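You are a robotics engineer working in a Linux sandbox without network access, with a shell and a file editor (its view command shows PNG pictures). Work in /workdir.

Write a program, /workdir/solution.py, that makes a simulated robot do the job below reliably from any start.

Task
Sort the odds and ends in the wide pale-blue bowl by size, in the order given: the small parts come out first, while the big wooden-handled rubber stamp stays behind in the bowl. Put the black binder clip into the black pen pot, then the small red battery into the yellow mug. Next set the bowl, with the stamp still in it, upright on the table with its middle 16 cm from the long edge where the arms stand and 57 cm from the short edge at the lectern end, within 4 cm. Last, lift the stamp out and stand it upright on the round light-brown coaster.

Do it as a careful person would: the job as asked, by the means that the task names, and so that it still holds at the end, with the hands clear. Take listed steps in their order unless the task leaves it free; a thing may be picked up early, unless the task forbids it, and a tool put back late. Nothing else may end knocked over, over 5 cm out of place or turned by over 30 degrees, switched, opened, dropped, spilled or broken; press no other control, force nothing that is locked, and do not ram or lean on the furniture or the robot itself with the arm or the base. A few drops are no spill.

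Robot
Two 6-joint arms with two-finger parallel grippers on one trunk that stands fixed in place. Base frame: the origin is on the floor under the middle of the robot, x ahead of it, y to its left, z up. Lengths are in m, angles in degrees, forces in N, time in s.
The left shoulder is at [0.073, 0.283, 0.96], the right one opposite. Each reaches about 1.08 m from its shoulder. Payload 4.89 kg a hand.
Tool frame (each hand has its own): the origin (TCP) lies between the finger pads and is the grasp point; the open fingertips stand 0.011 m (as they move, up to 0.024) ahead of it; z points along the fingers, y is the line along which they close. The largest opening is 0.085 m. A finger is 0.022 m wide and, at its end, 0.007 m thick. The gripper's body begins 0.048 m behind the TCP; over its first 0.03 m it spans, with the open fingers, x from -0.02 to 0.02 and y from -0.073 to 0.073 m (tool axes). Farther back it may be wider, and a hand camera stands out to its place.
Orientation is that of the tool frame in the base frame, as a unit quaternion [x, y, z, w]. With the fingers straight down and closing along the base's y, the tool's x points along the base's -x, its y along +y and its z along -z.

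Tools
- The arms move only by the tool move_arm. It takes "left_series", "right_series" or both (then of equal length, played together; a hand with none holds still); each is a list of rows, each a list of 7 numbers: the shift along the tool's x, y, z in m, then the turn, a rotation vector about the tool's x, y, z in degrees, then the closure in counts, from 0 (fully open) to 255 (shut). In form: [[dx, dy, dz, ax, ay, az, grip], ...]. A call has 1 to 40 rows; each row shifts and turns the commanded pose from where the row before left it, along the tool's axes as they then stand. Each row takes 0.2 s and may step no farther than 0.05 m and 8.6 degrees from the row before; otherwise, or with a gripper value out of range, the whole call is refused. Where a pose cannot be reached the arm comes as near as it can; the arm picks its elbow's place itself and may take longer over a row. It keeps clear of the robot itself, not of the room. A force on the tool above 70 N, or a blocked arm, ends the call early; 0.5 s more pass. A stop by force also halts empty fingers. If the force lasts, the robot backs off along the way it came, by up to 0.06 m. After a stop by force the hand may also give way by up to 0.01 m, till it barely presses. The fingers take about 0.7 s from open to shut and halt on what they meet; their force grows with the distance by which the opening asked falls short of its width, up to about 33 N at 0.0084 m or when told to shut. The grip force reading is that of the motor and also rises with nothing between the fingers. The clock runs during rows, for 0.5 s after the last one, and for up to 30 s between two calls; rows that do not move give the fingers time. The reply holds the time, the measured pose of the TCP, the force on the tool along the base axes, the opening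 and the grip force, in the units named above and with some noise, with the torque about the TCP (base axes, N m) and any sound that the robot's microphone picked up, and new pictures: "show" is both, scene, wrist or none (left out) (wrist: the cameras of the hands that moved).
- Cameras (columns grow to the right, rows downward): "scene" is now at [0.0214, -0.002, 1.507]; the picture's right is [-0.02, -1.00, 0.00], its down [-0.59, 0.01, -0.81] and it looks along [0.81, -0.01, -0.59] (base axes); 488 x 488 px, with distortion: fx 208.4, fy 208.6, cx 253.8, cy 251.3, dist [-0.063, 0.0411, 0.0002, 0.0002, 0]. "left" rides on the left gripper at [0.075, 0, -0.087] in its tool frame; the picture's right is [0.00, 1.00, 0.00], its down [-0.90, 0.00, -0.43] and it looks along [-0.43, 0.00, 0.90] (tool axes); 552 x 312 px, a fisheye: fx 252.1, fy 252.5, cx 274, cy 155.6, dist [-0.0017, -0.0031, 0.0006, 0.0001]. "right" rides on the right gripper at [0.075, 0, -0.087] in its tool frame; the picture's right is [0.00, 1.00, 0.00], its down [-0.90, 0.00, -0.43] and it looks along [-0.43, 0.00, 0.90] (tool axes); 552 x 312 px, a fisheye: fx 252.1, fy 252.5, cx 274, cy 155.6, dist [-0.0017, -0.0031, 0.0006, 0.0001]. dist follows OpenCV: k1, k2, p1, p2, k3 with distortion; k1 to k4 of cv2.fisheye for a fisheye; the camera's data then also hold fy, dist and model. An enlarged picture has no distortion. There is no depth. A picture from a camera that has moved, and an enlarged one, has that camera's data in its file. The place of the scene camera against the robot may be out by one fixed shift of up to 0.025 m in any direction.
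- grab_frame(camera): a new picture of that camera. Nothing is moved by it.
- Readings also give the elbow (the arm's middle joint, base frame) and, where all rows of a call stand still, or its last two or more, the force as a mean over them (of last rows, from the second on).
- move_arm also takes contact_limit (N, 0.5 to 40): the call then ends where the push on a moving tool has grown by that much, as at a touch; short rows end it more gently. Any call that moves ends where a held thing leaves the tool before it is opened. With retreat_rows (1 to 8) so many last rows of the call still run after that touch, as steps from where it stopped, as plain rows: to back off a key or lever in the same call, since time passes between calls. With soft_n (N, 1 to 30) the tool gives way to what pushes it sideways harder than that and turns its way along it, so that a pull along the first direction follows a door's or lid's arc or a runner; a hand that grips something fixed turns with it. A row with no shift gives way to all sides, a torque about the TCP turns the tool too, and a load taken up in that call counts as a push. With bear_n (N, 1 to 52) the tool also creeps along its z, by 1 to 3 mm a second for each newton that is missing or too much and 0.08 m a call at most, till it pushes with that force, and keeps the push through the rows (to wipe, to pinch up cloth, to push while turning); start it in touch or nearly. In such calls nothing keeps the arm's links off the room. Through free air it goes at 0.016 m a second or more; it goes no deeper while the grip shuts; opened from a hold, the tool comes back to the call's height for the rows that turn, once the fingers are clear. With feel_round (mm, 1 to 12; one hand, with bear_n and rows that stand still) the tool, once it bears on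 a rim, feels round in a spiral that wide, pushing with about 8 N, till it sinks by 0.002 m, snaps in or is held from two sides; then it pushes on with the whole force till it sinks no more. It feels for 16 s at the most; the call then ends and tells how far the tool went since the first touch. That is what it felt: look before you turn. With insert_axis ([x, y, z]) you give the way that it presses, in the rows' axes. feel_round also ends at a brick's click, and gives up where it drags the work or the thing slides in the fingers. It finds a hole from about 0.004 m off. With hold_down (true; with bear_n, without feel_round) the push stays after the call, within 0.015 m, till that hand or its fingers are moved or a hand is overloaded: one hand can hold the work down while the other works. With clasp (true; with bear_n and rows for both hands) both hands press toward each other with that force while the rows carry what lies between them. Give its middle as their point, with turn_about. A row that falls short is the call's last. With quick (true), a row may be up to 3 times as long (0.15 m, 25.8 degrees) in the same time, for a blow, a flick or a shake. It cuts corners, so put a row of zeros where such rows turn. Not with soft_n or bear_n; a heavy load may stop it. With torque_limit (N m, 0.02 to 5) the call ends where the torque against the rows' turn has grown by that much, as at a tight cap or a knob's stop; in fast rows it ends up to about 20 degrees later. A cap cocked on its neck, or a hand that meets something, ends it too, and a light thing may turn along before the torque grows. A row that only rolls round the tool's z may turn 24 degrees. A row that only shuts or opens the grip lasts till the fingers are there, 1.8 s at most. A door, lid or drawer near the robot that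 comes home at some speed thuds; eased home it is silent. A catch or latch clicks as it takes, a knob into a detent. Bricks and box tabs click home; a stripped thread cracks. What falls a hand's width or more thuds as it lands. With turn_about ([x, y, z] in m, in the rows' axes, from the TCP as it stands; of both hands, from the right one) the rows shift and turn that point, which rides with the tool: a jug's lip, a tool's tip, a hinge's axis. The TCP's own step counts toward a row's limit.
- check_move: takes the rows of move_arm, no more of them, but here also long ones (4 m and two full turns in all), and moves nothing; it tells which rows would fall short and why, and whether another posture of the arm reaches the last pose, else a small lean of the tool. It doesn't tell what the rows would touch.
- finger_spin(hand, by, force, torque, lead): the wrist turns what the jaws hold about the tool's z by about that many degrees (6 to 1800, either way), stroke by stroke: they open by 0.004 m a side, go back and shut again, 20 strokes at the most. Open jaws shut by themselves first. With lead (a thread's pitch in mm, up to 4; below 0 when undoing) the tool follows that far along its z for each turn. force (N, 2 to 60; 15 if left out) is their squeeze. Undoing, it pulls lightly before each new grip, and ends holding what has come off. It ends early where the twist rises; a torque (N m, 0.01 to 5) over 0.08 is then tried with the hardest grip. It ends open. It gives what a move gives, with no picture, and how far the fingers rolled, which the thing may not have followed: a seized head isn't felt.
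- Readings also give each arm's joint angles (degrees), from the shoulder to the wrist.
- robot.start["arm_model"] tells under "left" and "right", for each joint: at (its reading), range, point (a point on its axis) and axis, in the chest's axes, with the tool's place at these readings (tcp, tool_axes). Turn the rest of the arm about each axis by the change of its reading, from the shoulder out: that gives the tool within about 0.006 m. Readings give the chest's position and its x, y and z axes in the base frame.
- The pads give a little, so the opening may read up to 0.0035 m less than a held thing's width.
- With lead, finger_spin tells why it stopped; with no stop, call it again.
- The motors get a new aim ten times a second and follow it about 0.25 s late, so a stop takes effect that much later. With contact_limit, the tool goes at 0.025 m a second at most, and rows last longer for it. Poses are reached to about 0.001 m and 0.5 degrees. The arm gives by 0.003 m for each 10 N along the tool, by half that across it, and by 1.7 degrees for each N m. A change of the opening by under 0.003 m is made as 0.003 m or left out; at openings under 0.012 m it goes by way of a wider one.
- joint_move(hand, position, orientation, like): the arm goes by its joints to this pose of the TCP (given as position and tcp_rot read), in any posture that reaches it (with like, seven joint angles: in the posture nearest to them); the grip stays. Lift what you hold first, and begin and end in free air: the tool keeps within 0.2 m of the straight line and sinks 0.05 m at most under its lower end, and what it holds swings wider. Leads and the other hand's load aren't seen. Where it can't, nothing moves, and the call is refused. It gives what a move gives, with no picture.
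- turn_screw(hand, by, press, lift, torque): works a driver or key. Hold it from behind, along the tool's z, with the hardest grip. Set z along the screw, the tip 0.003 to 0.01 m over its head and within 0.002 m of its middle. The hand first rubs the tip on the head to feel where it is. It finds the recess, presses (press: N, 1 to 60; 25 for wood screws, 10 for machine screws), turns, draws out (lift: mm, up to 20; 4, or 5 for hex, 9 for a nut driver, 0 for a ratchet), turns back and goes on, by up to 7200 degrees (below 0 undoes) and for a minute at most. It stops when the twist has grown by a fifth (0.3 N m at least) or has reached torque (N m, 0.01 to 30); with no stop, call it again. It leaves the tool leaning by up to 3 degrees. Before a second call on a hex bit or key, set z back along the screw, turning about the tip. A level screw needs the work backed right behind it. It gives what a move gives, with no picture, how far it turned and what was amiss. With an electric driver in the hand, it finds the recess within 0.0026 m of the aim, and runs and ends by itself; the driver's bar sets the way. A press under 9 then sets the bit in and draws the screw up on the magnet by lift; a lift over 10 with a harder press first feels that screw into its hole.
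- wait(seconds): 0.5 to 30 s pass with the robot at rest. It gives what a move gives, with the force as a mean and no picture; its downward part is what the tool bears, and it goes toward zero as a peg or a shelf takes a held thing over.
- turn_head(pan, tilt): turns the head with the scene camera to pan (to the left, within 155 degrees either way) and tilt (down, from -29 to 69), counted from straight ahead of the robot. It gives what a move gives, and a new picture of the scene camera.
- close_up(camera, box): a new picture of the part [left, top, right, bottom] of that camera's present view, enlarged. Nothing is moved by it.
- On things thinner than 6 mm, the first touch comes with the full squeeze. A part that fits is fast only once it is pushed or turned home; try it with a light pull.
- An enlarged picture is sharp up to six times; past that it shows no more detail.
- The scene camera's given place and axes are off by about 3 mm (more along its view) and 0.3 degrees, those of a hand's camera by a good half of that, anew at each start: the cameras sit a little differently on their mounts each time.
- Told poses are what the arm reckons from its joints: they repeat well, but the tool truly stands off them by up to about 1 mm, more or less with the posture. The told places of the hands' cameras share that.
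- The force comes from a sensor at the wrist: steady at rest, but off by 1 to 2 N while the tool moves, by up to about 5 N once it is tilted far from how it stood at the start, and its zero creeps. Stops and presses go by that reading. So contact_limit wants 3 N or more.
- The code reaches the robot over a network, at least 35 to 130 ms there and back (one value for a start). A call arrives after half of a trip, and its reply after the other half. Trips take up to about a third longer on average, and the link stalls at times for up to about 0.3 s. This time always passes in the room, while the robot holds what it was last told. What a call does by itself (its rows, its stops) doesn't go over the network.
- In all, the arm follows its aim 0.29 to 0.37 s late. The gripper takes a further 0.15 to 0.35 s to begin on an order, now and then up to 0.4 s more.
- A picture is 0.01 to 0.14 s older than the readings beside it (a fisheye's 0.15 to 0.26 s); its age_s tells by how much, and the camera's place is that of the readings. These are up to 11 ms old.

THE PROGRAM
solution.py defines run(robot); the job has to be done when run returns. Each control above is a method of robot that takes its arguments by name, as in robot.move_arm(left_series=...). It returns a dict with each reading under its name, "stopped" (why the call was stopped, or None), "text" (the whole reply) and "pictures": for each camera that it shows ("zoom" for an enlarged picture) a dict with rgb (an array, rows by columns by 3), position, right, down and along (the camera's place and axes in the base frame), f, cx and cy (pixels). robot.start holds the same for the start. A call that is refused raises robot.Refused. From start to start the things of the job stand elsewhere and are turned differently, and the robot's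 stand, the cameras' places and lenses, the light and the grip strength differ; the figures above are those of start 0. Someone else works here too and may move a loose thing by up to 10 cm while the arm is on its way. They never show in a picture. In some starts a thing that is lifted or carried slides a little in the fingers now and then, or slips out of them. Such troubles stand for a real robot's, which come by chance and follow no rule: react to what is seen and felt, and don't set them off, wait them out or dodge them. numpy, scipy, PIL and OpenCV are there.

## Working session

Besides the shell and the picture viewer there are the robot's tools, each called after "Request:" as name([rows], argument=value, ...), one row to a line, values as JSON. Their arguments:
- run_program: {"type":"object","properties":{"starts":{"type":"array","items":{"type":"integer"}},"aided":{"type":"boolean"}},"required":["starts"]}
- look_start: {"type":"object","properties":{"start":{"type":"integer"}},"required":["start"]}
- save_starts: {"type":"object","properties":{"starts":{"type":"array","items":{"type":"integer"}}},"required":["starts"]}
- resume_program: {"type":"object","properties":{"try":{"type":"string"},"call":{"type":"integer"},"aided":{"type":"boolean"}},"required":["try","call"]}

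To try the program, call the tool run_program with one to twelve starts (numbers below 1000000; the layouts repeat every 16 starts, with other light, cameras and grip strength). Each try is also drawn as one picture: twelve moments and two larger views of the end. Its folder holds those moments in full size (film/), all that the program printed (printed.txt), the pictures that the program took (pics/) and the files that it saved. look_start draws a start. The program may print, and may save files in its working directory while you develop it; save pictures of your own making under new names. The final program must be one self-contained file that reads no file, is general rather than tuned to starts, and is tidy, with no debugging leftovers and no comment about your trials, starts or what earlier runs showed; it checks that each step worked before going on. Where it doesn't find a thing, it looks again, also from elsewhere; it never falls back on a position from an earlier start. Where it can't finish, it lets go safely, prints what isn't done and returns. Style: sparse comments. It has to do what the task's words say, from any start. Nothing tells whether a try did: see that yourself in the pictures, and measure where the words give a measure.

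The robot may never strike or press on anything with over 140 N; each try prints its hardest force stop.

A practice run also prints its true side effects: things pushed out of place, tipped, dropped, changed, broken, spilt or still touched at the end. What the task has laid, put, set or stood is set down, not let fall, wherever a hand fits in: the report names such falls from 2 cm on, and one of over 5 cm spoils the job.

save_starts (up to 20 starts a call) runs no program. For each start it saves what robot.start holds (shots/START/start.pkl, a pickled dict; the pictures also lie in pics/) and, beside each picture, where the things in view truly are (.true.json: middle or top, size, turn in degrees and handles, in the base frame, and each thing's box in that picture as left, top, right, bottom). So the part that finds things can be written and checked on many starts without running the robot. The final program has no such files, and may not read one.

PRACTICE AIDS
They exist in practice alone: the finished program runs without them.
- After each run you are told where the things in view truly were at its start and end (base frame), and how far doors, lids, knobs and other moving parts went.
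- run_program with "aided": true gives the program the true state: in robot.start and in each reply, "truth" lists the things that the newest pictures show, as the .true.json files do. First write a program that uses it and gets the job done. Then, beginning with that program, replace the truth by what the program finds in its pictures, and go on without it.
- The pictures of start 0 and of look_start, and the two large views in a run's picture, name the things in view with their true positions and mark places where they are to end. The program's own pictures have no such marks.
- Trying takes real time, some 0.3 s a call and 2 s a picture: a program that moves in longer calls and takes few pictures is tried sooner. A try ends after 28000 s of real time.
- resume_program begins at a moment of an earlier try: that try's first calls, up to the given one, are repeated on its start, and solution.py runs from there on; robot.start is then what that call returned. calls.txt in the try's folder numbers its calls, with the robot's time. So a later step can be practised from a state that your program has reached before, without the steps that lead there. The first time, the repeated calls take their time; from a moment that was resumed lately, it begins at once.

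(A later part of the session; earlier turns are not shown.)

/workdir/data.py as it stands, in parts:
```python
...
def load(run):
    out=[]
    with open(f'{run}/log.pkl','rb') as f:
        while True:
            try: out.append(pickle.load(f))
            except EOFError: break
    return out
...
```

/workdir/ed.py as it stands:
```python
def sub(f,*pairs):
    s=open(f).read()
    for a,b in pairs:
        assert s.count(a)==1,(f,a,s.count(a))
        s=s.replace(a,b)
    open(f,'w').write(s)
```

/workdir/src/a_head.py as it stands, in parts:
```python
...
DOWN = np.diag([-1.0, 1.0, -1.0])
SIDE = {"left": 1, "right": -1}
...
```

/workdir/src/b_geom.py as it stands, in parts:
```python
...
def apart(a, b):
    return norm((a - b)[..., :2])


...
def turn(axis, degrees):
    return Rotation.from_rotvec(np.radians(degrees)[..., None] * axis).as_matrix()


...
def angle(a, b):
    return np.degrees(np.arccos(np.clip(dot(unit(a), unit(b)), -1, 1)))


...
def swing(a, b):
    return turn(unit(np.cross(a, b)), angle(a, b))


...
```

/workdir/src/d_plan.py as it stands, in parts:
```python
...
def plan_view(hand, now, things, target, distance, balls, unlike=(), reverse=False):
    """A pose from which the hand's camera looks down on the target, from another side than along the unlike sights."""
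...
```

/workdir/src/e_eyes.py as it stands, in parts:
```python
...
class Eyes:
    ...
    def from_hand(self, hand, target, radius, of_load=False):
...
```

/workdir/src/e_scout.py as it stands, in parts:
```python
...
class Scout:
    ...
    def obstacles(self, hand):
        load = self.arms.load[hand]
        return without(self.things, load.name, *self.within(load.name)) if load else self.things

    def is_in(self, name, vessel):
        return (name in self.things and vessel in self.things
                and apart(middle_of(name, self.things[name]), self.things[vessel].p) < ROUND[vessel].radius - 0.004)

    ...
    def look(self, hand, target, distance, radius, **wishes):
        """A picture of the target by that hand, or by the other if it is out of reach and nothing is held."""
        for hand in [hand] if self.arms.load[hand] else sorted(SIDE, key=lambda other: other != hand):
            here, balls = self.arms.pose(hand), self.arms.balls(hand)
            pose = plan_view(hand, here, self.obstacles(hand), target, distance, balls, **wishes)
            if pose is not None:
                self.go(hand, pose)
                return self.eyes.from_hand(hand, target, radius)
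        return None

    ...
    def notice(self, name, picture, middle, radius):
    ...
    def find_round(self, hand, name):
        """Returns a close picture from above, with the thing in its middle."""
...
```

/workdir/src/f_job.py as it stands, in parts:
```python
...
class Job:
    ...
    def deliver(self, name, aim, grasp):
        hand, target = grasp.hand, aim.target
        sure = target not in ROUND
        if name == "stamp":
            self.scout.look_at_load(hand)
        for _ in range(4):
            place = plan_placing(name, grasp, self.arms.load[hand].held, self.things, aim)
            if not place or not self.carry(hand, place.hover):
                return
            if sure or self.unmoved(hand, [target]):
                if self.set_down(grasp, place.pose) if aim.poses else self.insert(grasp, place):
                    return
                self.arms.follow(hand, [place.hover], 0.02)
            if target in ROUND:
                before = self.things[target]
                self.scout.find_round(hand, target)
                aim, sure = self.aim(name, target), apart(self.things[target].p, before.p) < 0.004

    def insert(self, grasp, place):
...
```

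```bash
cd /workdir && grep -h " table ok\| table NO" runs/0[234]*/out.txt | awk '{print $1,$3,$4,$5}' | sort -k4 -n | head -12;  grep -h " table ok\| table NO" runs/0[234]*/out.txt | wc -l; cat src/d_plan.py
```

```text
7 ok 0.80 0.77
4 ok 0.80 0.79
4 ok 0.83 0.80
6 ok 0.80 0.80
4 ok 0.80 0.83
4 ok 0.81 0.83
4 ok 0.81 0.83
4 ok 0.81 0.83
4 ok 0.82 0.83
6 ok 0.70 0.83
6 ok 0.77 0.83
6 ok 0.79 0.83
164
# ---------------------------------------------------------------- planning

Pinch = namedtuple("Pinch", "width gap give tips z y cost")  # give: how far the fingertips may stay short
Grasp = namedtuple("Grasp", "score hand pose hover gap width")
Aim = namedtuple("Aim", "target poses costs rise")  # without poses, the thing goes into a narrow vessel
Place = namedtuple("Place", "score pose hover")
Touch = namedtuple("Touch", "ways toward lift cost")  # lift: after the fingertips have met the thing or the floor
Nudge = namedtuple("Nudge", "score name press motion lift")
CAMERA_AT = np.array([0.075, 0, -0.087])
CAMERA_BODY = np.array([[0.082, 0, -0.102, 0.028]])
RELEASE, BEST_PLACE = 0.0045, 4
HEADROOM = 0.16  # where nothing is known, what is this high above the table passes over glasses and the like
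TRAVEL_HEIGHTS = (HEADROOM, 0.2, 0.25)


def without(things, *names):
    return {name: pose for name, pose in things.items() if name not in names}


def floor_under(things, p):
    floor = np.full(p.shape[:-1], TABLE_Z)
    for name in things.keys() & ROUND.keys():
        floor = np.where(apart(p, things[name].p) < ROUND[name].radius, TABLE_Z + ROUND[name].floor, floor)
    return floor


def nearer_hand(p):
    return "left" if p[1] > -0.02 else "right"


def reach_cost(hand, poses):
    """Infinite out of reach; otherwise grows near the limits and where the wrist or the camera hangs low."""
    slack, camera = posture(hand, poses).slack, lowest(poses, CAMERA_BODY) - TABLE_Z
    cost = 40 * np.maximum(0.025 - slack, 0) + 25 * np.maximum(HEADROOM + 0.01 - wrist_height(hand, poses), 0)
    return np.where((slack > 0) & (camera > 0.015), cost + 50 * np.maximum(0.06 - camera, 0), np.inf)


def plan_view(hand, now, things, target, distance, balls, unlike=(), reverse=False):
    """A pose from which the hand's camera looks down on the target, from another side than along the unlike sights."""
    tilt, toward, spin, raised = grid([0, 10, 20, 30, 42, 55], range(0, 360, 30), range(0, 360, 20), [2, 12, 24])
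    keep = (tilt > 0) | (toward == 0)
    tilt, toward, spin, raised = tilt[keep], toward[keep], spin[keep], raised[keep]
    sight = leaning(tilt, toward)
    R = swing(-Z, sight) @ turn(Z, spin) @ DOWN @ turn(Y, raised)
    rays = target - sight[:, None] * np.arange(0.006, 0.15, 0.008)[:, None]
    blocked = sum(distance_to(name, things[name], rays).min(1) < 0.004 for name in things.keys() & VESSELS)
    best, least = None, np.inf
    for farther in (0, 0.04, 0.09, 0.16):
        poses = Pose(target - sight * (distance + farther) - R @ CAMERA_AT, R)
        cost = reach_cost(hand, poses) + tilt / 12 + 22 * farther + np.abs(raised - 12) / 40 + 4 * blocked
        cost += np.abs(posture(hand, poses).roll - posture(hand, now).roll) / 250 + angle(R[..., 2], -Z) / 60
        for other in unlike:
            cost += np.maximum(30 - angle(sight, other), 0) / 3
        if reverse:
            cost += 3 * (1 + R[..., 0] @ now.R[:, 0])
        cost += 40 * np.maximum(TABLE_Z + HEADROOM - lowest(poses, balls[::5]), 0)
        order = np.argsort(cost)[:120]
        some = pick_out(poses, order)
        room = np.minimum(clearance(some, balls, things), wrist_clearance(hand, some, things))
        clear = (room > 0.02) & (lowest(some, balls) > TABLE_Z + 0.11)
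        for i in order[clear & np.isfinite(cost[order])][:1]:
            if cost[i] < least:
                best, least = pick_out(poses, i), cost[i]
    return best


def rim_pinches(pose):
    shape, (around,) = ROUND["bowl"], grid(range(0, 360, 10))
    slope = np.degrees(np.arctan2(shape.radius - shape.foot, shape.height))
    z = leaning(np.full_like(around, slope), around)
    rim = heading(around) * (shape.radius + shape.inner) / 2 + shape.height * Z
    return [Pinch(0.005, 0.025, 0.0085, apply(pose, rim + 0.038 * z), z, heading(around), 0 * around)]


def face_pinches(width, gap, give, y, points, depth, pitches, rolls, costs):
    """Pinches across two faces with the normal y, the fingertips going that deep past each of the points."""
    if abs(y[2]) > 0.75:
        return []
    pitch, roll, i = grid(pitches, rolls, range(len(points)))
    down, i = unit(-Z + y * y[2]), i.astype(int)
    z = turn(y, pitch) @ turn(np.cross(y, down), roll) @ down
    cost = np.abs(pitch) / 60 + np.abs(roll) * (0.015 + width) + costs[i]
    return [Pinch(width, gap, give, points[i] + depth * z, z, np.tile(y, (len(z), 1)), cost)]


def stamp_pinches(pose):
    """By the knob, or, where the stamp has fallen over, by its block too."""
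    fallen = pose.R[2, 2] < 0.9
    lean, toward = grid([0, 15, *range(25, 150 if fallen else 70, 8)], range(0, 360, 15))
    z, y = leaning(lean, toward) @ pose.R.T, heading(toward + 90) @ pose.R.T
    found = [Pinch(0.030, 0.05, 0.019, apply(pose, KNOB + 0.024 * z @ pose.R), z, y, 2 * np.abs(y[:, 2]))]
    for axis, width, *spots in BLOCK_FACES if fallen else []:
        points = apply(pose, np.column_stack(grid(*spots)) * MM)
        found += face_pinches(width, width + 0.016, 0.004, pose.R[:, axis], points, 0.007,
                              range(-63, 64, 7), (-14, 0, 14), np.full(len(points), 0.5))
    return found


def pinches_along(pose, width, y, offsets, depth, roll=16, cost=0.0, play=0.011):
    points = pose.p + offsets[:, None] * MM * pose.R[:, 1]
    return face_pinches(width, width + play, 0.0085, y, points, depth, range(-48, 49, 4), range(-roll, roll + 1, 4),
                        cost + (offsets / 20) ** 2)


def on_end(battery):
    return abs(battery.R[2, 1]) > 0.9


def battery_pinches(pose):
    if not on_end(pose):
        return pinches_along(pose, 0.0143, unit(np.cross(pose.R[:, 1], Z)), np.arange(-22, 23, 2), 0.009)
    closings, upward = heading(np.arange(0, 180, 20)), np.sign(pose.R[2, 1]) * np.array([6, 14])
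    return [pinch for y in closings for pinch in pinches_along(pose, 0.0143, y, upward, 0.009, 8)]


def clip_pinches(pose):
    """By the body's flanks or ends, or across the wire loop."""
    x, _, z = pose.R.T
    found = pinches_along(pose, 0.016, z, np.arange(-8, 1, 2), 0.008)
    for play, cost in ((0.011, 0), (0.005, 3)):
        found += pinches_along(pose, 0.032, x, np.arange(-6, 9, 2), 0.008, 16, cost, play)
        found += pinches_along(pose, 0.0145, x, np.arange(25, 32, 3), 0.006, 4, cost, play)
    return found


def fingertip_ways(width, point, depth, closings):
    return [way for y in closings for way in face_pinches(width, 0.008, 0.006, y, point[None], depth,
                                                          range(-40, 41, 8), range(-40, 41, 5), np.zeros(1))]


def touches(name, pose, floor):
    """Ways to shift a thing: the stamp by its knob, the battery straddled lest it roll, the clip by a side."""
    if name == "stamp":
        return [Touch(stamp_pinches(pose), None, 0.004, 0)]
    if name == "battery":
        across = unit(np.cross(pose.R[:, 1] + MM * X, Z))
        astride = [] if on_end(pose) else fingertip_ways(0.008, pose.p, -0.005, [across])
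        return [Touch(astride, toward, -0.0012, cost) for toward, cost in ((across, 0), (-across, 0), (None, 5))]
    closings = heading(np.degrees(np.arctan2(pose.R[1, 0], pose.R[0, 0])) + np.array([0, 90]))
    found, balls = [], placed(pose, thing_balls(name))
    for normal in np.vstack([pose.R.T, -pose.R.T]):
        if abs(normal[2]) < 0.5:
            out = unit(normal * [1, 1, 0])
            height = floor + (0.009 if normal @ pose.R[:, 1] > 0.9 else 0.002)  # in front, above the loop
            far = ((balls[:, :3] - pose.p) @ out + balls[:, 3])[balls[:, 2] + balls[:, 3] > height].max() + 0.014
            spot = on_table(pose.p + far * out, height - TABLE_Z)
            found.append(Touch(fingertip_ways(0.0, spot, 0.0, closings), -out, 0.0015, 100 * (far - 0.025)))
    return found


def pinches(name, pose):
    return {"clip": clip_pinches, "battery": battery_pinches, "bowl": rim_pinches, "stamp": stamp_pinches}[name](pose)


def withdrawn(name, poses, balls):
    """Where the hand stands before it comes to a thing, and after it has left it."""
    z = poses.R[..., 2]
    out = unit(Z - z) if name == "stamp" else -z
    rise = np.maximum(TABLE_Z + 0.105 - lowest(poses, balls), 0.05) / np.maximum(out[..., 2], 0.3)
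    return shifted(poses, out * rise[..., None])


def plan_grasps(hand, name, things, ways, count, missed, least_room=-0.002):
    """The best grasps, by their clearance on the way in and by the arm's reach, and unlike those that missed."""
    target, others, grasps = things[name], without(things, name), []
    floor = TABLE_Z if name == "bowl" else floor_under(others, target.p)
    for width, gap, give, tips, z, y, cost in ways:
        balls = hand_balls(gap)
        tips, cost = np.vstack([tips, tips]), np.tile(cost, 2)
        R = frame(np.vstack([z, z]), np.vstack([y, -y]))
        z = R[..., 2]
        poses = Pose(tips - z * tip_depth(width), R)
        sunk = floor + 0.002 + tip_depth(width) - tip_depth(gap) - lowest(poses, balls)
        back = np.maximum(sunk, 0) / np.maximum(-z[:, 2], 0.1)
        poses = shifted(poses, -z * back[:, None])
        hover = withdrawn(name, poses, balls)
        cost = cost + reach_cost(hand, poses) + reach_cost(hand, hover) + 150 * np.maximum(back - 0.004, 0)
        cost += np.abs(posture(hand, poses).roll) / 500
        for other in missed:
            cost += 2 * (norm(poses.p - other.p) < 0.006) * (angle(z, other.R[:, 2]) < 10)
        ok = np.flatnonzero(np.isfinite(cost) & (back < give) & (z[:, 2] < -0.3))
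        wanted = 0.012 if name in ("bowl", "stamp") else 0.007
        room = np.minimum(clearance(pick_out(poses, ok), balls, others), wanted)
        value = room / wanted * 7 - cost[ok]
        order = np.argsort(-value)[:max(150, 3 * count)]
        ok, room = ok[order], room[order]
        for k in (0.1, 0.25, 0.45, 0.7, 1):
            way = shifted(pick_out(poses, ok), k * (hover.p - poses.p)[ok])
            room = np.minimum(room, clearance(way, balls, others))
        if name in SOLID and gap > width:
            room = np.minimum(room, 10 * clearance(pick_out(poses, ok), balls, {name: target}) - 0.003)
        room = np.minimum(room, wrist_clearance(hand, pick_out(poses, ok), others) - 0.01)
        grasps += [Grasp(r / wanted * 7 - cost[i], hand, pick_out(poses, i), pick_out(hover, i), gap, width)
                   for i, r in zip(ok, room) if r > least_room]
    return sorted(grasps, key=lambda g: -g.score)[:count]


def ease(hand, name, things):
    """Roughly, how well a small thing can be taken where it lies, and how much room it has."""
    pose = things[name]
    ways = [Pinch(*way[:3], *(a[::7] for a in way[3:])) for way in pinches(name, pose)]
    grasps = plan_grasps(hand, name, things, ways, 1, [], -0.02)
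    room = clearance(pose, thing_balls(name), without(things, name))
    return max([grasp.score for grasp in grasps] + [-20]) + 100 * min(room, 0.03)


def nudges(name, things, allowed, tried):
    """Ways to shift and turn a thing along clear paths, unlike those that were tried."""
    pose, others = things[name], without(things, name)
    twists = [0] if name == "battery" else range(-40, 41, 20)
    toward, length, twist = grid(range(0, 360, 20), (0.015, 0.03, 0.045), twists)
    shifts = heading(toward) * length[:, None]

    def motions(k=1.0):
        R = turn(Z, k * twist)
        return Pose(pose.p + k * shifts - R @ pose.p, R)

    def room_along(start, balls, obstacles):
        return np.array([clearance(compose(motions(k), start), balls, obstacles) for k in (0, 0.3, 0.6, 1)])

    room = room_along(pose, thing_balls(name), without(others, "battery") if name == "clip" else others)
    clear = (room.min(0) > min(room[0, 0], 0.002) - 0.002) & (room[-1] > 0.004) & allowed(pose.p + 2 * shifts)
    shifts, twist = shifts[clear], twist[clear]
    options = [Nudge(-np.inf, name, None, motion, 0) for motion in map(Pose, *motions())]
    for hand, touch in itertools.product(SIDE if options else [], touches(name, pose, floor_under(others, pose.p))):
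        for press in plan_grasps(hand, name, things, touch.ways, 8, []):
            ends = compose(motions(), press.pose)
            ways = ends.p - press.pose.p
            askew = 0 if touch.toward is None else angle(ways, turn(Z, twist / 2) @ touch.toward) + np.abs(twist) / 2
            free = room_along(press.pose, hand_balls(press.gap), others).min(0)
            value = press.score + 1000 * np.minimum(free - 0.004, 0) - 20 * norm(shifts) - np.abs(twist) / 40
            value -= touch.cost + reach_cost(hand, ends) + np.maximum(askew - 20, 0) / 5
            value -= 4 * sum(norm(press.pose.p - other.p) < 0.008 for other in tried)
            able = (free > -0.002) & (askew < 45) & (name == "stamp" or np.abs(twist) < 1500 * norm(ways))
            options = [Nudge(v, name, press, old.motion, touch.lift) if v > old.score and ok else old
                       for v, ok, old in zip(value, able, options)]
    return sorted((nudge for nudge in options if nudge.press), key=lambda nudge: -nudge.score)[:80]


def plan_nudge(taker, name, things, options):
    """Of these nudges, the one after which the hand gets at the small thing best."""
    now, best = ease(taker, name, things), None
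    for nudge in options:
        gain = ease(taker, name, {**things, nudge.name: compose(nudge.motion, things[nudge.name])}) - now
        if gain > 0.5 and (not best or nudge.score + gain > best.score):
            best = nudge._replace(score=nudge.score + gain)
    return best


def plan_insertion(hand, now, name, held, width, things, vessel):
    """The pose that takes the held thing deepest into a vessel too narrow for the whole hand."""
    shape, at = ROUND[vessel], things[vessel].p
    balls = with_load(width + RELEASE, name, held)
    load = thing_balls(name)
    lean, toward, yaw = grid([0, 8, 16, 24, 32, 42], range(0, 360, 30), range(0, 360, 20))
    keep = (lean > 0) | (toward == 0)
    R = swing(-Z, leaning(lean[keep], toward[keep])) @ turn(Z, yaw[keep]) @ DOWN
    rough = Pose(at + shape.height * Z - 0.02 * R[..., 2], R)
    R = R[posture(hand, rough).slack > -0.02]
    if not len(R):
        return None
    points = balls[:, :3] @ np.swapaxes(R, 1, 2)
    low = points[:, -len(load):, :2]
    middle = (low.min(1) + low.max(1)) / 2
    tips = R[:, :2, 2] * 0.005
    best = None
    for share in (0, 0.35, 0.7, 1):
        centre = middle + share * (tips - middle)
        outward = norm(points[..., :2] - centre[:, None]) + balls[:, 3] - (shape.inner - 0.003)
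        spare = -outward[:, -len(load):].max(1)
        bulge = np.sqrt(np.maximum((balls[:, 3] + 0.003) ** 2 - np.maximum(balls[:, 3] + 0.003 - outward, 0) ** 2, 0))
        height = np.where(outward > 0, shape.height + bulge - points[..., 2], 0).max(1)
        bottom = (points[..., 2] - balls[:, 3]).min(1)
        height = np.maximum(height, shape.floor + 0.003 - bottom)
        poses = Pose(at + np.column_stack([-centre, height]), R)
        hover = shifted(poses, np.maximum(shape.height + 0.025 - height - bottom, 0)[:, None] * Z)
        fall = compose(poses, held).p[:, 2] - at[2] - shape.floor
        cost = 100 * fall + reach_cost(hand, poses) + reach_cost(hand, hover) + angle(R[..., 2], -Z) / 60
        cost += np.abs(posture(hand, poses).roll - posture(hand, now).roll) / 300 + 600 * np.maximum(0.002 - spare, 0)
        order = np.argsort(cost)[:40]
        some = pick_out(poses, order)
        others = without(things, vessel, name)
        clear = np.minimum(clearance(some, balls, others), wrist_clearance(hand, some, others)) > 0.008
        for i in order[clear & np.isfinite(cost[order]) & (spare[order] > -0.002)][:1]:
            if best is None or -cost[i] > best.score:
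                best = Place(-cost[i], pick_out(poses, i), pick_out(hover, i))
    return best


def plan_setting(hand, name, held, gap, things, wanted, costs, rise):
    """The best of the wanted poses (with their costs) for setting the held thing down."""
    poses = compose(wanted, inverse(held))
    hover = shifted(poses, rise * Z)
    cost = costs + reach_cost(hand, poses) + reach_cost(hand, hover)
    order = np.argsort(cost)[:80]
    order = order[np.isfinite(cost[order])]
    if not len(order):
        return None
    others = without(things, name, *(["coaster"] if name == "stamp" else []), *(["stamp"] if name == "bowl" else []))
    some, balls = pick_out(poses, order), with_load(gap, name, held)
    room = np.minimum(clearance(some, balls, others), clearance(pick_out(hover, order), balls, others))
    room = np.minimum(room, wrist_clearance(hand, some, others) - 0.01)
    above = lowest(some, hand_balls(gap)) > floor_under(without(things, name), wanted.p[order]) + 0.0015
    value = np.where(above & (room > 0.004), BEST_PLACE * np.minimum(room / 0.02, 1) - cost[order], -np.inf)
    i = order[np.argmax(value)]
    return Place(value.max(), pick_out(poses, i), pick_out(hover, i)) if np.isfinite(value.max()) else None


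def plan_placing(name, grasp, held, things, aim):
    if aim.poses:
        return plan_setting(grasp.hand, name, held, grasp.gap, things, aim.poses, aim.costs, aim.rise)
    return plan_insertion(grasp.hand, grasp.hover, name, held, grasp.width, things, aim.target)


def within_reach(hand, pose):
    base = np.array([0.06, 0.42 * SIDE[hand], pose.p[2]])
    for _ in range(30):
        if posture(hand, pose).slack > 0.003:
            break
        pose = shifted(pose, 0.005 * unit(base - pose.p))
    return pose


def plan_route(hand, start, goal, balls, things, heights, margin=0.015):
    """Corners of a way up, across and down, at the first of these heights that is clear."""
    best = None
    ends = min(clearance(start, balls, things), clearance(goal, balls, things))
    for height in heights:
        for swerve in (0, 0.06, -0.06, 0.12, -0.12):
            corners = [start, goal]
            if swerve:
                half = pick_out(between(hand, start, goal, [0.5]), 0)
                corners.insert(1, shifted(half, swerve * unit(np.cross(Z, goal.p - start.p))))
            raised = [shifted(c, max(TABLE_Z + height - lowest(c, balls), 0) * Z) for c in corners]
            sag = max(TABLE_Z + height - lowest(route(hand, raised, 0.05, 15), balls).min(), 0)
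            corners = [start, *(within_reach(hand, shifted(c, sag * Z)) for c in raised), goal]
            way = route(hand, corners, 0.012, 6)
            room = min(clearance(way, balls, things).min(), wrist_clearance(hand, way, things).min(),
                       lowest(way, balls).min() - TABLE_Z + 0.01)
            if posture(hand, way).slack.min() < -0.004:
                room -= 0.1
            if room > min(margin, ends - 0.002):
                return corners
            if best is None or room > best[0]:
                best = room, corners
    return best[1]
```

```bash
cd /workdir && sed -n '/#1[45][0-9] /,$p' runs/044_start202/out.txt | cut -c1-170 | head -150
```

```text
337.9 #140 look_ahead stamp
337.9 #140 find_round left coaster
       142 coaster ok  0.85 1.00 [0.968, 0.088, 0.75]  err [1.5, 1.7]
345.4 #142 look_into_bowl left
345.4 #142 find_round left bowl
       144 bowl ok  0.59 1.00 [0.694, 0.269, 0.75]  err [1.6, 1.7]
       146 bowl ok  0.53 1.00 [0.693, 0.268, 0.75]  err [0.5, 0.9]
       146 stamp ok  0.43 0.95 [0.721, 0.262, 0.754] tilt 0 err [0.6, 2.1, 0.5]
    -> choose stamp coaster left score 7.0/11.0 at [0.721, 0.262, 0.816] z [0.41, 0.12, -0.91] w 0.030 cpu 0.5
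352.4 #146 take stamp
361.7 #148 unmoved left
       149 stamp ok  0.50 0.79 [0.72, 0.261, 0.754] tilt 0 err [0.1, 0.7, 0.5]
    shut 0.0292
   ~ truth stamp [0.72, 0.262, 0.793] -> [0.719, 0.262, 0.883] -29.0 1 call 152
371.3 #152 deliver stamp
       153 stamp ok  0.41 0.68 [0.725, 0.266, 0.838] tilt 0 err [5.8, 3.6, -6.9]
    -> sag 7.5
   FAULT drop stamp 8 13
   ~ truth stamp [0.719, 0.262, 0.883] -> [0.915, 0.14, 0.765] 157.0 90 call 154
   ~ truth coaster [0.966, 0.086, 0.753] -> [0.988, 0.072, 0.753] 16.0 0 call 154
   ~ 154 heard: thud
   !! deliver stamp Lost 
374.6 #154 fell stamp
374.6 #154 back_off 
       158 stamp ok  0.58 0.65 [0.931, 0.177, 0.765] tilt 90 err [0.9, 1.5, 0.0]
381.0 #158 look_at left stamp
       162 stamp ok  0.50 0.94 [0.931, 0.177, 0.765] tilt 90 err [1.2, 1.0, 0.0]
388.9 #162 find_round left bowl
       164 bowl ok  0.54 1.00 [0.693, 0.269, 0.75]  err [1.0, 1.1]
    -> choose stamp spare left score 6.4/2.7 at [0.907, 0.177, 0.785] z [-0.0, -0.0, -1.0] w 0.017 cpu 1.7
394.2 #164 take stamp
430.8 #166 unmoved left
       167 stamp ok  0.56 0.88 [0.93, 0.178, 0.765] tilt 90 err [0.3, 2.1, 0.0]
    shut 0.0172
   ~ truth stamp [0.916, 0.141, 0.765] -> [0.916, 0.141, 0.804] 158.0 90 call 170
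440.6 #170 deliver stamp
       171 stamp ok  0.50 0.62 [0.931, 0.177, 0.802] tilt 90 err [0.8, 0.4, -1.6]
    -> sag 0.0
   ~ truth stamp [0.916, 0.141, 0.804] -> [0.787, 0.027, 0.806] 150.0 90 call 172
444.1 #172 set_down 
   ~ truth stamp [0.787, 0.027, 0.806] -> [0.786, 0.027, 0.765] 150.0 90 call 173
   ~ stopped 173 stopped in row 4 (left hand): the force on the tool changed by as much as was asked; the commanded pose now li
448.3 #174 back_off 
       178 stamp ok  0.67 0.59 [0.806, 0.063, 0.765] tilt 90 err [1.4, 1.9, 0.0]
457.0 #178 look_at left stamp
       182 stamp ok  0.51 0.80 [0.806, 0.063, 0.765] tilt 90 err [1.4, 2.2, 0.0]
       182 stamp ok  0.61 0.80 [0.806, 0.062, 0.764] tilt 88 err [1.1, 1.7, 0.1]
463.6 #182 find_round left bowl
       184 bowl ok  0.58 1.00 [0.693, 0.27, 0.75]  err [1.2, 2.1]
    -> choose stamp spare left score 2.7/5.7 at [0.77, -0.001, 0.776] z [0.36, 0.64, -0.68] w 0.030 cpu 4.4
468.4 #184 take stamp
478.0 #186 unmoved left
       187 stamp ok  0.41 0.92 [0.806, 0.062, 0.764] tilt 88 err [1.4, 1.5, 0.1]
    shut 0.03
   ~ truth stamp [0.786, 0.027, 0.765] -> [0.787, 0.028, 0.805] 150.0 90 call 190
488.6 #190 deliver stamp
       191 stamp ok  0.40 0.90 [0.811, 0.069, 0.792] tilt 88 err [5.0, 7.8, -12.2]
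    -> sag 12.6
   ~ truth stamp [0.787, 0.028, 0.805] -> [0.807, 0.062, 0.831] 150.0 2 call 192
494.0 #192 set_down 
   ~ truth stamp [0.807, 0.062, 0.831] -> [0.807, 0.062, 0.789] 150.0 2 call 193
   ~ stopped 193 stopped in row 5 (left hand): the force on the tool changed by as much as was asked; the commanded pose now li
498.2 #194 back_off 
       198 stamp ok  0.55 0.98 [0.809, 0.065, 0.75] tilt 0 err [1.1, 1.9, 0.5]
505.5 #198 look_at left stamp
       202 stamp ok  0.44 0.92 [0.809, 0.065, 0.75] tilt 0 err [0.9, 2.2, 0.5]
512.1 #202 find_round left bowl
       204 bowl ok  0.57 1.00 [0.693, 0.27, 0.75]  err [0.8, 1.6]
    -> choose stamp coaster left score 7.0/11.0 at [0.809, 0.065, 0.812] z [0.37, -0.21, -0.91] w 0.030 cpu 0.3
517.1 #204 take stamp
523.8 #206 unmoved left
       207 stamp ok  0.45 0.93 [0.808, 0.064, 0.75] tilt 0 err [0.4, 1.1, 0.5]
    shut 0.0296
   ~ truth stamp [0.809, 0.065, 0.789] -> [0.809, 0.065, 0.829] 150.0 0 call 210
533.0 #210 deliver stamp
       211 stamp ok  0.49 0.77 [0.811, 0.066, 0.791] tilt 0 err [1.7, 1.4, 0.2]
    -> sag 0.0
   ~ truth stamp [0.809, 0.065, 0.829] -> [0.968, 0.087, 0.829] 150.0 1 call 212
536.5 #212 unmoved left
    -> unmoved left FALSE cpu 0.2
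536.5 #213 find_round left coaster
   ~ truth stamp [0.968, 0.087, 0.829] -> [0.936, 0.115, 0.944] -41.0 37 call 214
       215 coaster ok  0.89 1.00 [0.99, 0.074, 0.75]  err [1.6, 1.5]
   ~ truth stamp [0.936, 0.115, 0.944] -> [0.976, 0.084, 0.938] -40.0 49 call 216
       217 coaster NO  0.78 0.23 [0.99, 0.073, 0.75]  err [1.8, 1.4]
   ~ truth stamp [0.976, 0.084, 0.938] -> [0.978, 0.084, 0.964] -40.0 49 call 218
       219 coaster NO  0.74 0.18 [0.989, 0.074, 0.75]  err [0.9, 1.8]
   ~ truth clip [0.867, 0.415, 0.762] -> [0.865, 0.418, 0.762] 90.0 0 call 220
   ~ truth pot [0.874, 0.415, 0.799] -> [0.872, 0.419, 0.799] -21.0 0 call 220
   ~ truth stamp [0.978, 0.084, 0.964] -> [0.927, 0.388, 0.776] 32.0 103 call 220
   ~ stopped 220 stopped in row 7 (left hand): the held thing left the tool; the commanded pose is now the measured one
   ~ 220 heard: thud
   !! find_round left coaster Lost 
   !! deliver stamp Lost 
551.3 #220 fell stamp
551.3 #220 back_off 
   ~ truth stamp [0.927, 0.388, 0.776] -> [0.931, 0.395, 0.774] 41.0 105 call 221
       224 stamp NO  0.11 0.40 [0.951, 0.357, 0.784] tilt 105 err [13.8, -1.8, -0.3]
       224 stamp NO  0.39 0.00 [0.994, 0.33, 0.75] tilt 0 err [63.3, -64.9, 14.5]
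       224 stamp NO  0.21 0.09 [1.011, 0.017, 0.75] tilt 0 err [80.2, -378.4, 14.5]
556.5 #224 find_round left coaster
       226 coaster ok  0.88 1.00 [0.989, 0.074, 0.75]  err [1.4, 1.6]
562.2 #226 look_at left stamp
       230 stamp NO  0.10 0.10 [1.012, 0.075, 0.771] tilt 90 err [43.5, -309.9, -3.0]
571.1 #230 look_into_bowl left
571.1 #230 find_round left bowl
       232 bowl ok  0.61 1.00 [0.693, 0.269, 0.75]  err [0.6, 1.2]
       234 bowl ok  0.61 1.00 [0.693, 0.27, 0.75]  err [1.4, 2.2]
       234 stamp NO  0.11 0.00 [0.733, 0.228, 0.769] tilt 90 err [-225.8, -141.1, -5.0]
582.8 #234 look_into_bowl right
582.8 #234 find_round right bowl
       237 bowl ok  0.64 1.00 [0.693, 0.269, 0.75]  err [1.2, 0.8]
       239 bowl ok  0.59 1.00 [0.693, 0.269, 0.75]  err [0.7, 0.9]
       239 stamp NO  0.13 0.00 [0.649, 0.233, 0.788] tilt 105 err [-251.3, -140.5, 3.7]
       242 stamp NO  0.26 0.10 [0.983, -0.021, 0.765] tilt 90 err [90.1, -415.6, -9.0]
       242 stamp NO  0.34 0.01 [1.051, 0.113, 0.784] tilt 105 err [82.9, -284.8, -0.3]
       242 stamp NO  0.22 0.08 [0.975, 0.108, 0.756] tilt 0 err [43.9, -286.5, 20.5]
       244 stamp NO  0.54 0.45 [0.905, 0.372, 0.784] tilt 105 err [2.4, 1.8, -0.3]
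       244 stamp ok  0.23 0.56 [0.954, 0.397, 0.75] tilt 0 err [22.6, 2.3, 14.5]
624.4 #244 look_at left stamp
       248 stamp ok  0.35 0.81 [0.904, 0.373, 0.784] tilt 105 err [1.4, 2.0, -0.3]
       252 stamp ok  0.47 0.88 [0.904, 0.373, 0.784] tilt 105 err [0.8, 2.4, -0.3]
645.9 #252 find_round left bowl
       254 bowl ok  0.59 1.00 [0.693, 0.269, 0.75]  err [0.7, 1.0]
    -> choose stamp spare left score 1.9/-5.0 at [0.918, 0.378, 0.82] z [-0.09, 0.08, -0.99] w 0.017 cpu 0.8
650.4 #254 take stamp
658.6 #256 unmoved left
       257 stamp ok  0.49 0.85 [0.904, 0.372, 0.784] tilt 105 err [0.9, 1.8, -0.3]
   ~ truth stamp [0.931, 0.395, 0.774] -> [0.938, 0.401, 0.781] 40.0 91 call 259
    shut 0.0168
   ~ truth stamp [0.938, 0.401, 0.781] -> [0.993, 0.354, 0.765] -50.0 90 call 260
   ~ stopped 260 stopped in row 6 (left hand): the held thing left the tool; the commanded pose is now the measured one
   !! take stamp Lost 
667.1 #260 fell stamp
667.1 #260 back_off 
       265 stamp ok  0.60 0.52 [0.965, 0.331, 0.765] tilt 90 err [1.5, 2.1, 0.0]
674.6 #265 look_at left stamp
       269 stamp ok  0.46 0.86 [0.965, 0.331, 0.765] tilt 90 err [1.2, 1.6, 0.0]
       269 stamp ok  0.59 0.86 [0.965, 0.331, 0.764] tilt 88 err [1.6, 1.8, 0.7]
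681.3 #269 find_round left bowl
       271 bowl ok  0.54 1.00 [0.693, 0.269, 0.75]  err [1.2, 1.3]
    -> choose stamp spare left score 6.1/1.5 at [0.956, 0.354, 0.785] z [0.1, -0.07, -0.99] w 0.017 cpu 1.3
686.7 #271 take stamp
693.7 #273 unmoved left
       274 stamp ok  0.61 0.85 [0.965, 0.331, 0.764] tilt 88 err [1.5, 1.8, 0.7]
    shut 0.0172
   ~ truth stamp [0.994, 0.355, 0.766] -> [0.995, 0.355, 0.807] -49.0 89 call 277
703.9 #277 deliver stamp
       278 stamp ok  0.64 0.78 [0.967, 0.332, 0.805] tilt 88 err [1.8, 1.3, -0.4]
    -> sag 0.0
```

```bash
cd /workdir && cp -r src /tmp/src_v3a && PYTHONPATH=. python - <<'E'
import ed
ed.sub('src/d_plan.py',('''def plan_view(hand, now, things, target, distance, balls, unlike=(), reverse=False):
''','''def plan_view(hand, now, things, target, distance, balls, bulky, unlike=(), reverse=False):
'''),('''    R = swing(-Z, sight) @ turn(Z, spin) @ DOWN @ turn(Y, raised)
''','''    R = swing(-Z, sight) @ turn(Z, spin) @ DOWN @ turn(Y, raised) @ turn(X, 28.0 * bulky)
'''),('''        if reverse:
''','''        if bulky:  # the camera looks past the load, which stays upright
            cost += angle(R @ now.R[2], Z) / 3
        if reverse:
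'''))
ed.sub('src/e_scout.py',('''        for hand in [hand] if self.arms.load[hand] else sorted(SIDE, key=lambda other: other != hand):
            here, balls = self.arms.pose(hand), self.arms.balls(hand)
            pose = plan_view(hand, here, self.obstacles(hand), target, distance, balls, **wishes)
''','''        load = self.arms.load[hand]
        bulky = load is not None and load.name == "stamp"
        for hand in [hand] if load else sorted(SIDE, key=lambda other: other != hand):
            here, balls = self.arms.pose(hand), self.arms.balls(hand)
            pose = plan_view(hand, here, self.obstacles(hand), target, distance, balls, bulky, **wishes)
'''))
ed.sub('src/f_job.py',('''                before = self.things[target]
                self.scout.find_round(hand, target)
                aim, sure = self.aim(name, target), apart(self.things[target].p, before.p) < 0.004
''','''                before = self.things[target].p
                self.scout.notice(target, self.scout.eyes.from_hand(hand, before, 0.16), before, 0.11)
                if apart(self.things[target].p, before) < 0.005:
                    self.scout.find_round(hand, target)
                aim, sure = self.aim(name, target), apart(self.things[target].p, before) < 0.004
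'''))
E
grep -n "plan_view" src/*.py; sed -n 1,70p src/b_geom.py; sed -i "1s/.*/_DROPS = []; _SHIFTS = ['pot', 'mug', 'coaster']; _SALT = 5/" src/dev_fault.py; ./build.sh dev_log dev_fault
```

```text
src/d_plan.py:38:def plan_view(hand, now, things, target, distance, balls, bulky, unlike=(), reverse=False):
src/e_scout.py:47:            pose = plan_view(hand, here, self.obstacles(hand), target, distance, balls, bulky, **wishes)
src/stage1.py:26:        v=plan_view(hand,s.arms.pose(hand),s.obst(hand),P,dist,s.arms.balls(hand),**k)
# ---------------------------------------------------------------- geometry

def norm(v):
    return np.linalg.norm(v, axis=-1)


def apart(a, b):
    return norm((a - b)[..., :2])


def unit(v):
    return v / np.maximum(norm(v), 1e-9)[..., None]


def dot(a, b):
    return (a * b).sum(-1)


def turn(axis, degrees):
    return Rotation.from_rotvec(np.radians(degrees)[..., None] * axis).as_matrix()


def heading(degrees):
    a = np.radians(degrees)
    return np.stack([np.cos(a), np.sin(a), 0 * a], -1)


def angle(a, b):
    return np.degrees(np.arccos(np.clip(dot(unit(a), unit(b)), -1, 1)))


def grid(*values):
    return [g.ravel().astype(float) for g in np.meshgrid(*values, indexing="ij")]


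def frame(z, y):
    z = unit(z)
    y = unit(y - z * dot(y, z)[..., None])
    return np.stack([np.cross(y, z), y, z], -1)


def swing(a, b):
    return turn(unit(np.cross(a, b)), angle(a, b))


def leaning(lean, toward):
    """Direction of the fingers when the hand leans back toward that heading."""
    a = np.radians(lean)[..., None]
    return -np.sin(a) * heading(toward) - np.cos(a) * Z


def apply(pose, points):
    return pose.p[..., None, :] + points @ np.swapaxes(pose.R, -1, -2)


def compose(a, b):
    return Pose(a.p + (a.R @ b.p[..., None])[..., 0], a.R @ b.R)


def inverse(a):
    back = np.swapaxes(a.R, -1, -2)
    return Pose(-(back @ a.p[..., None])[..., 0], back)


def shifted(pose, by):
    return Pose(pose.p + by, pose.R)


def pick_out(poses, i):
    return Pose(poses.p[i], poses.R[i])
1887 solution.py
```

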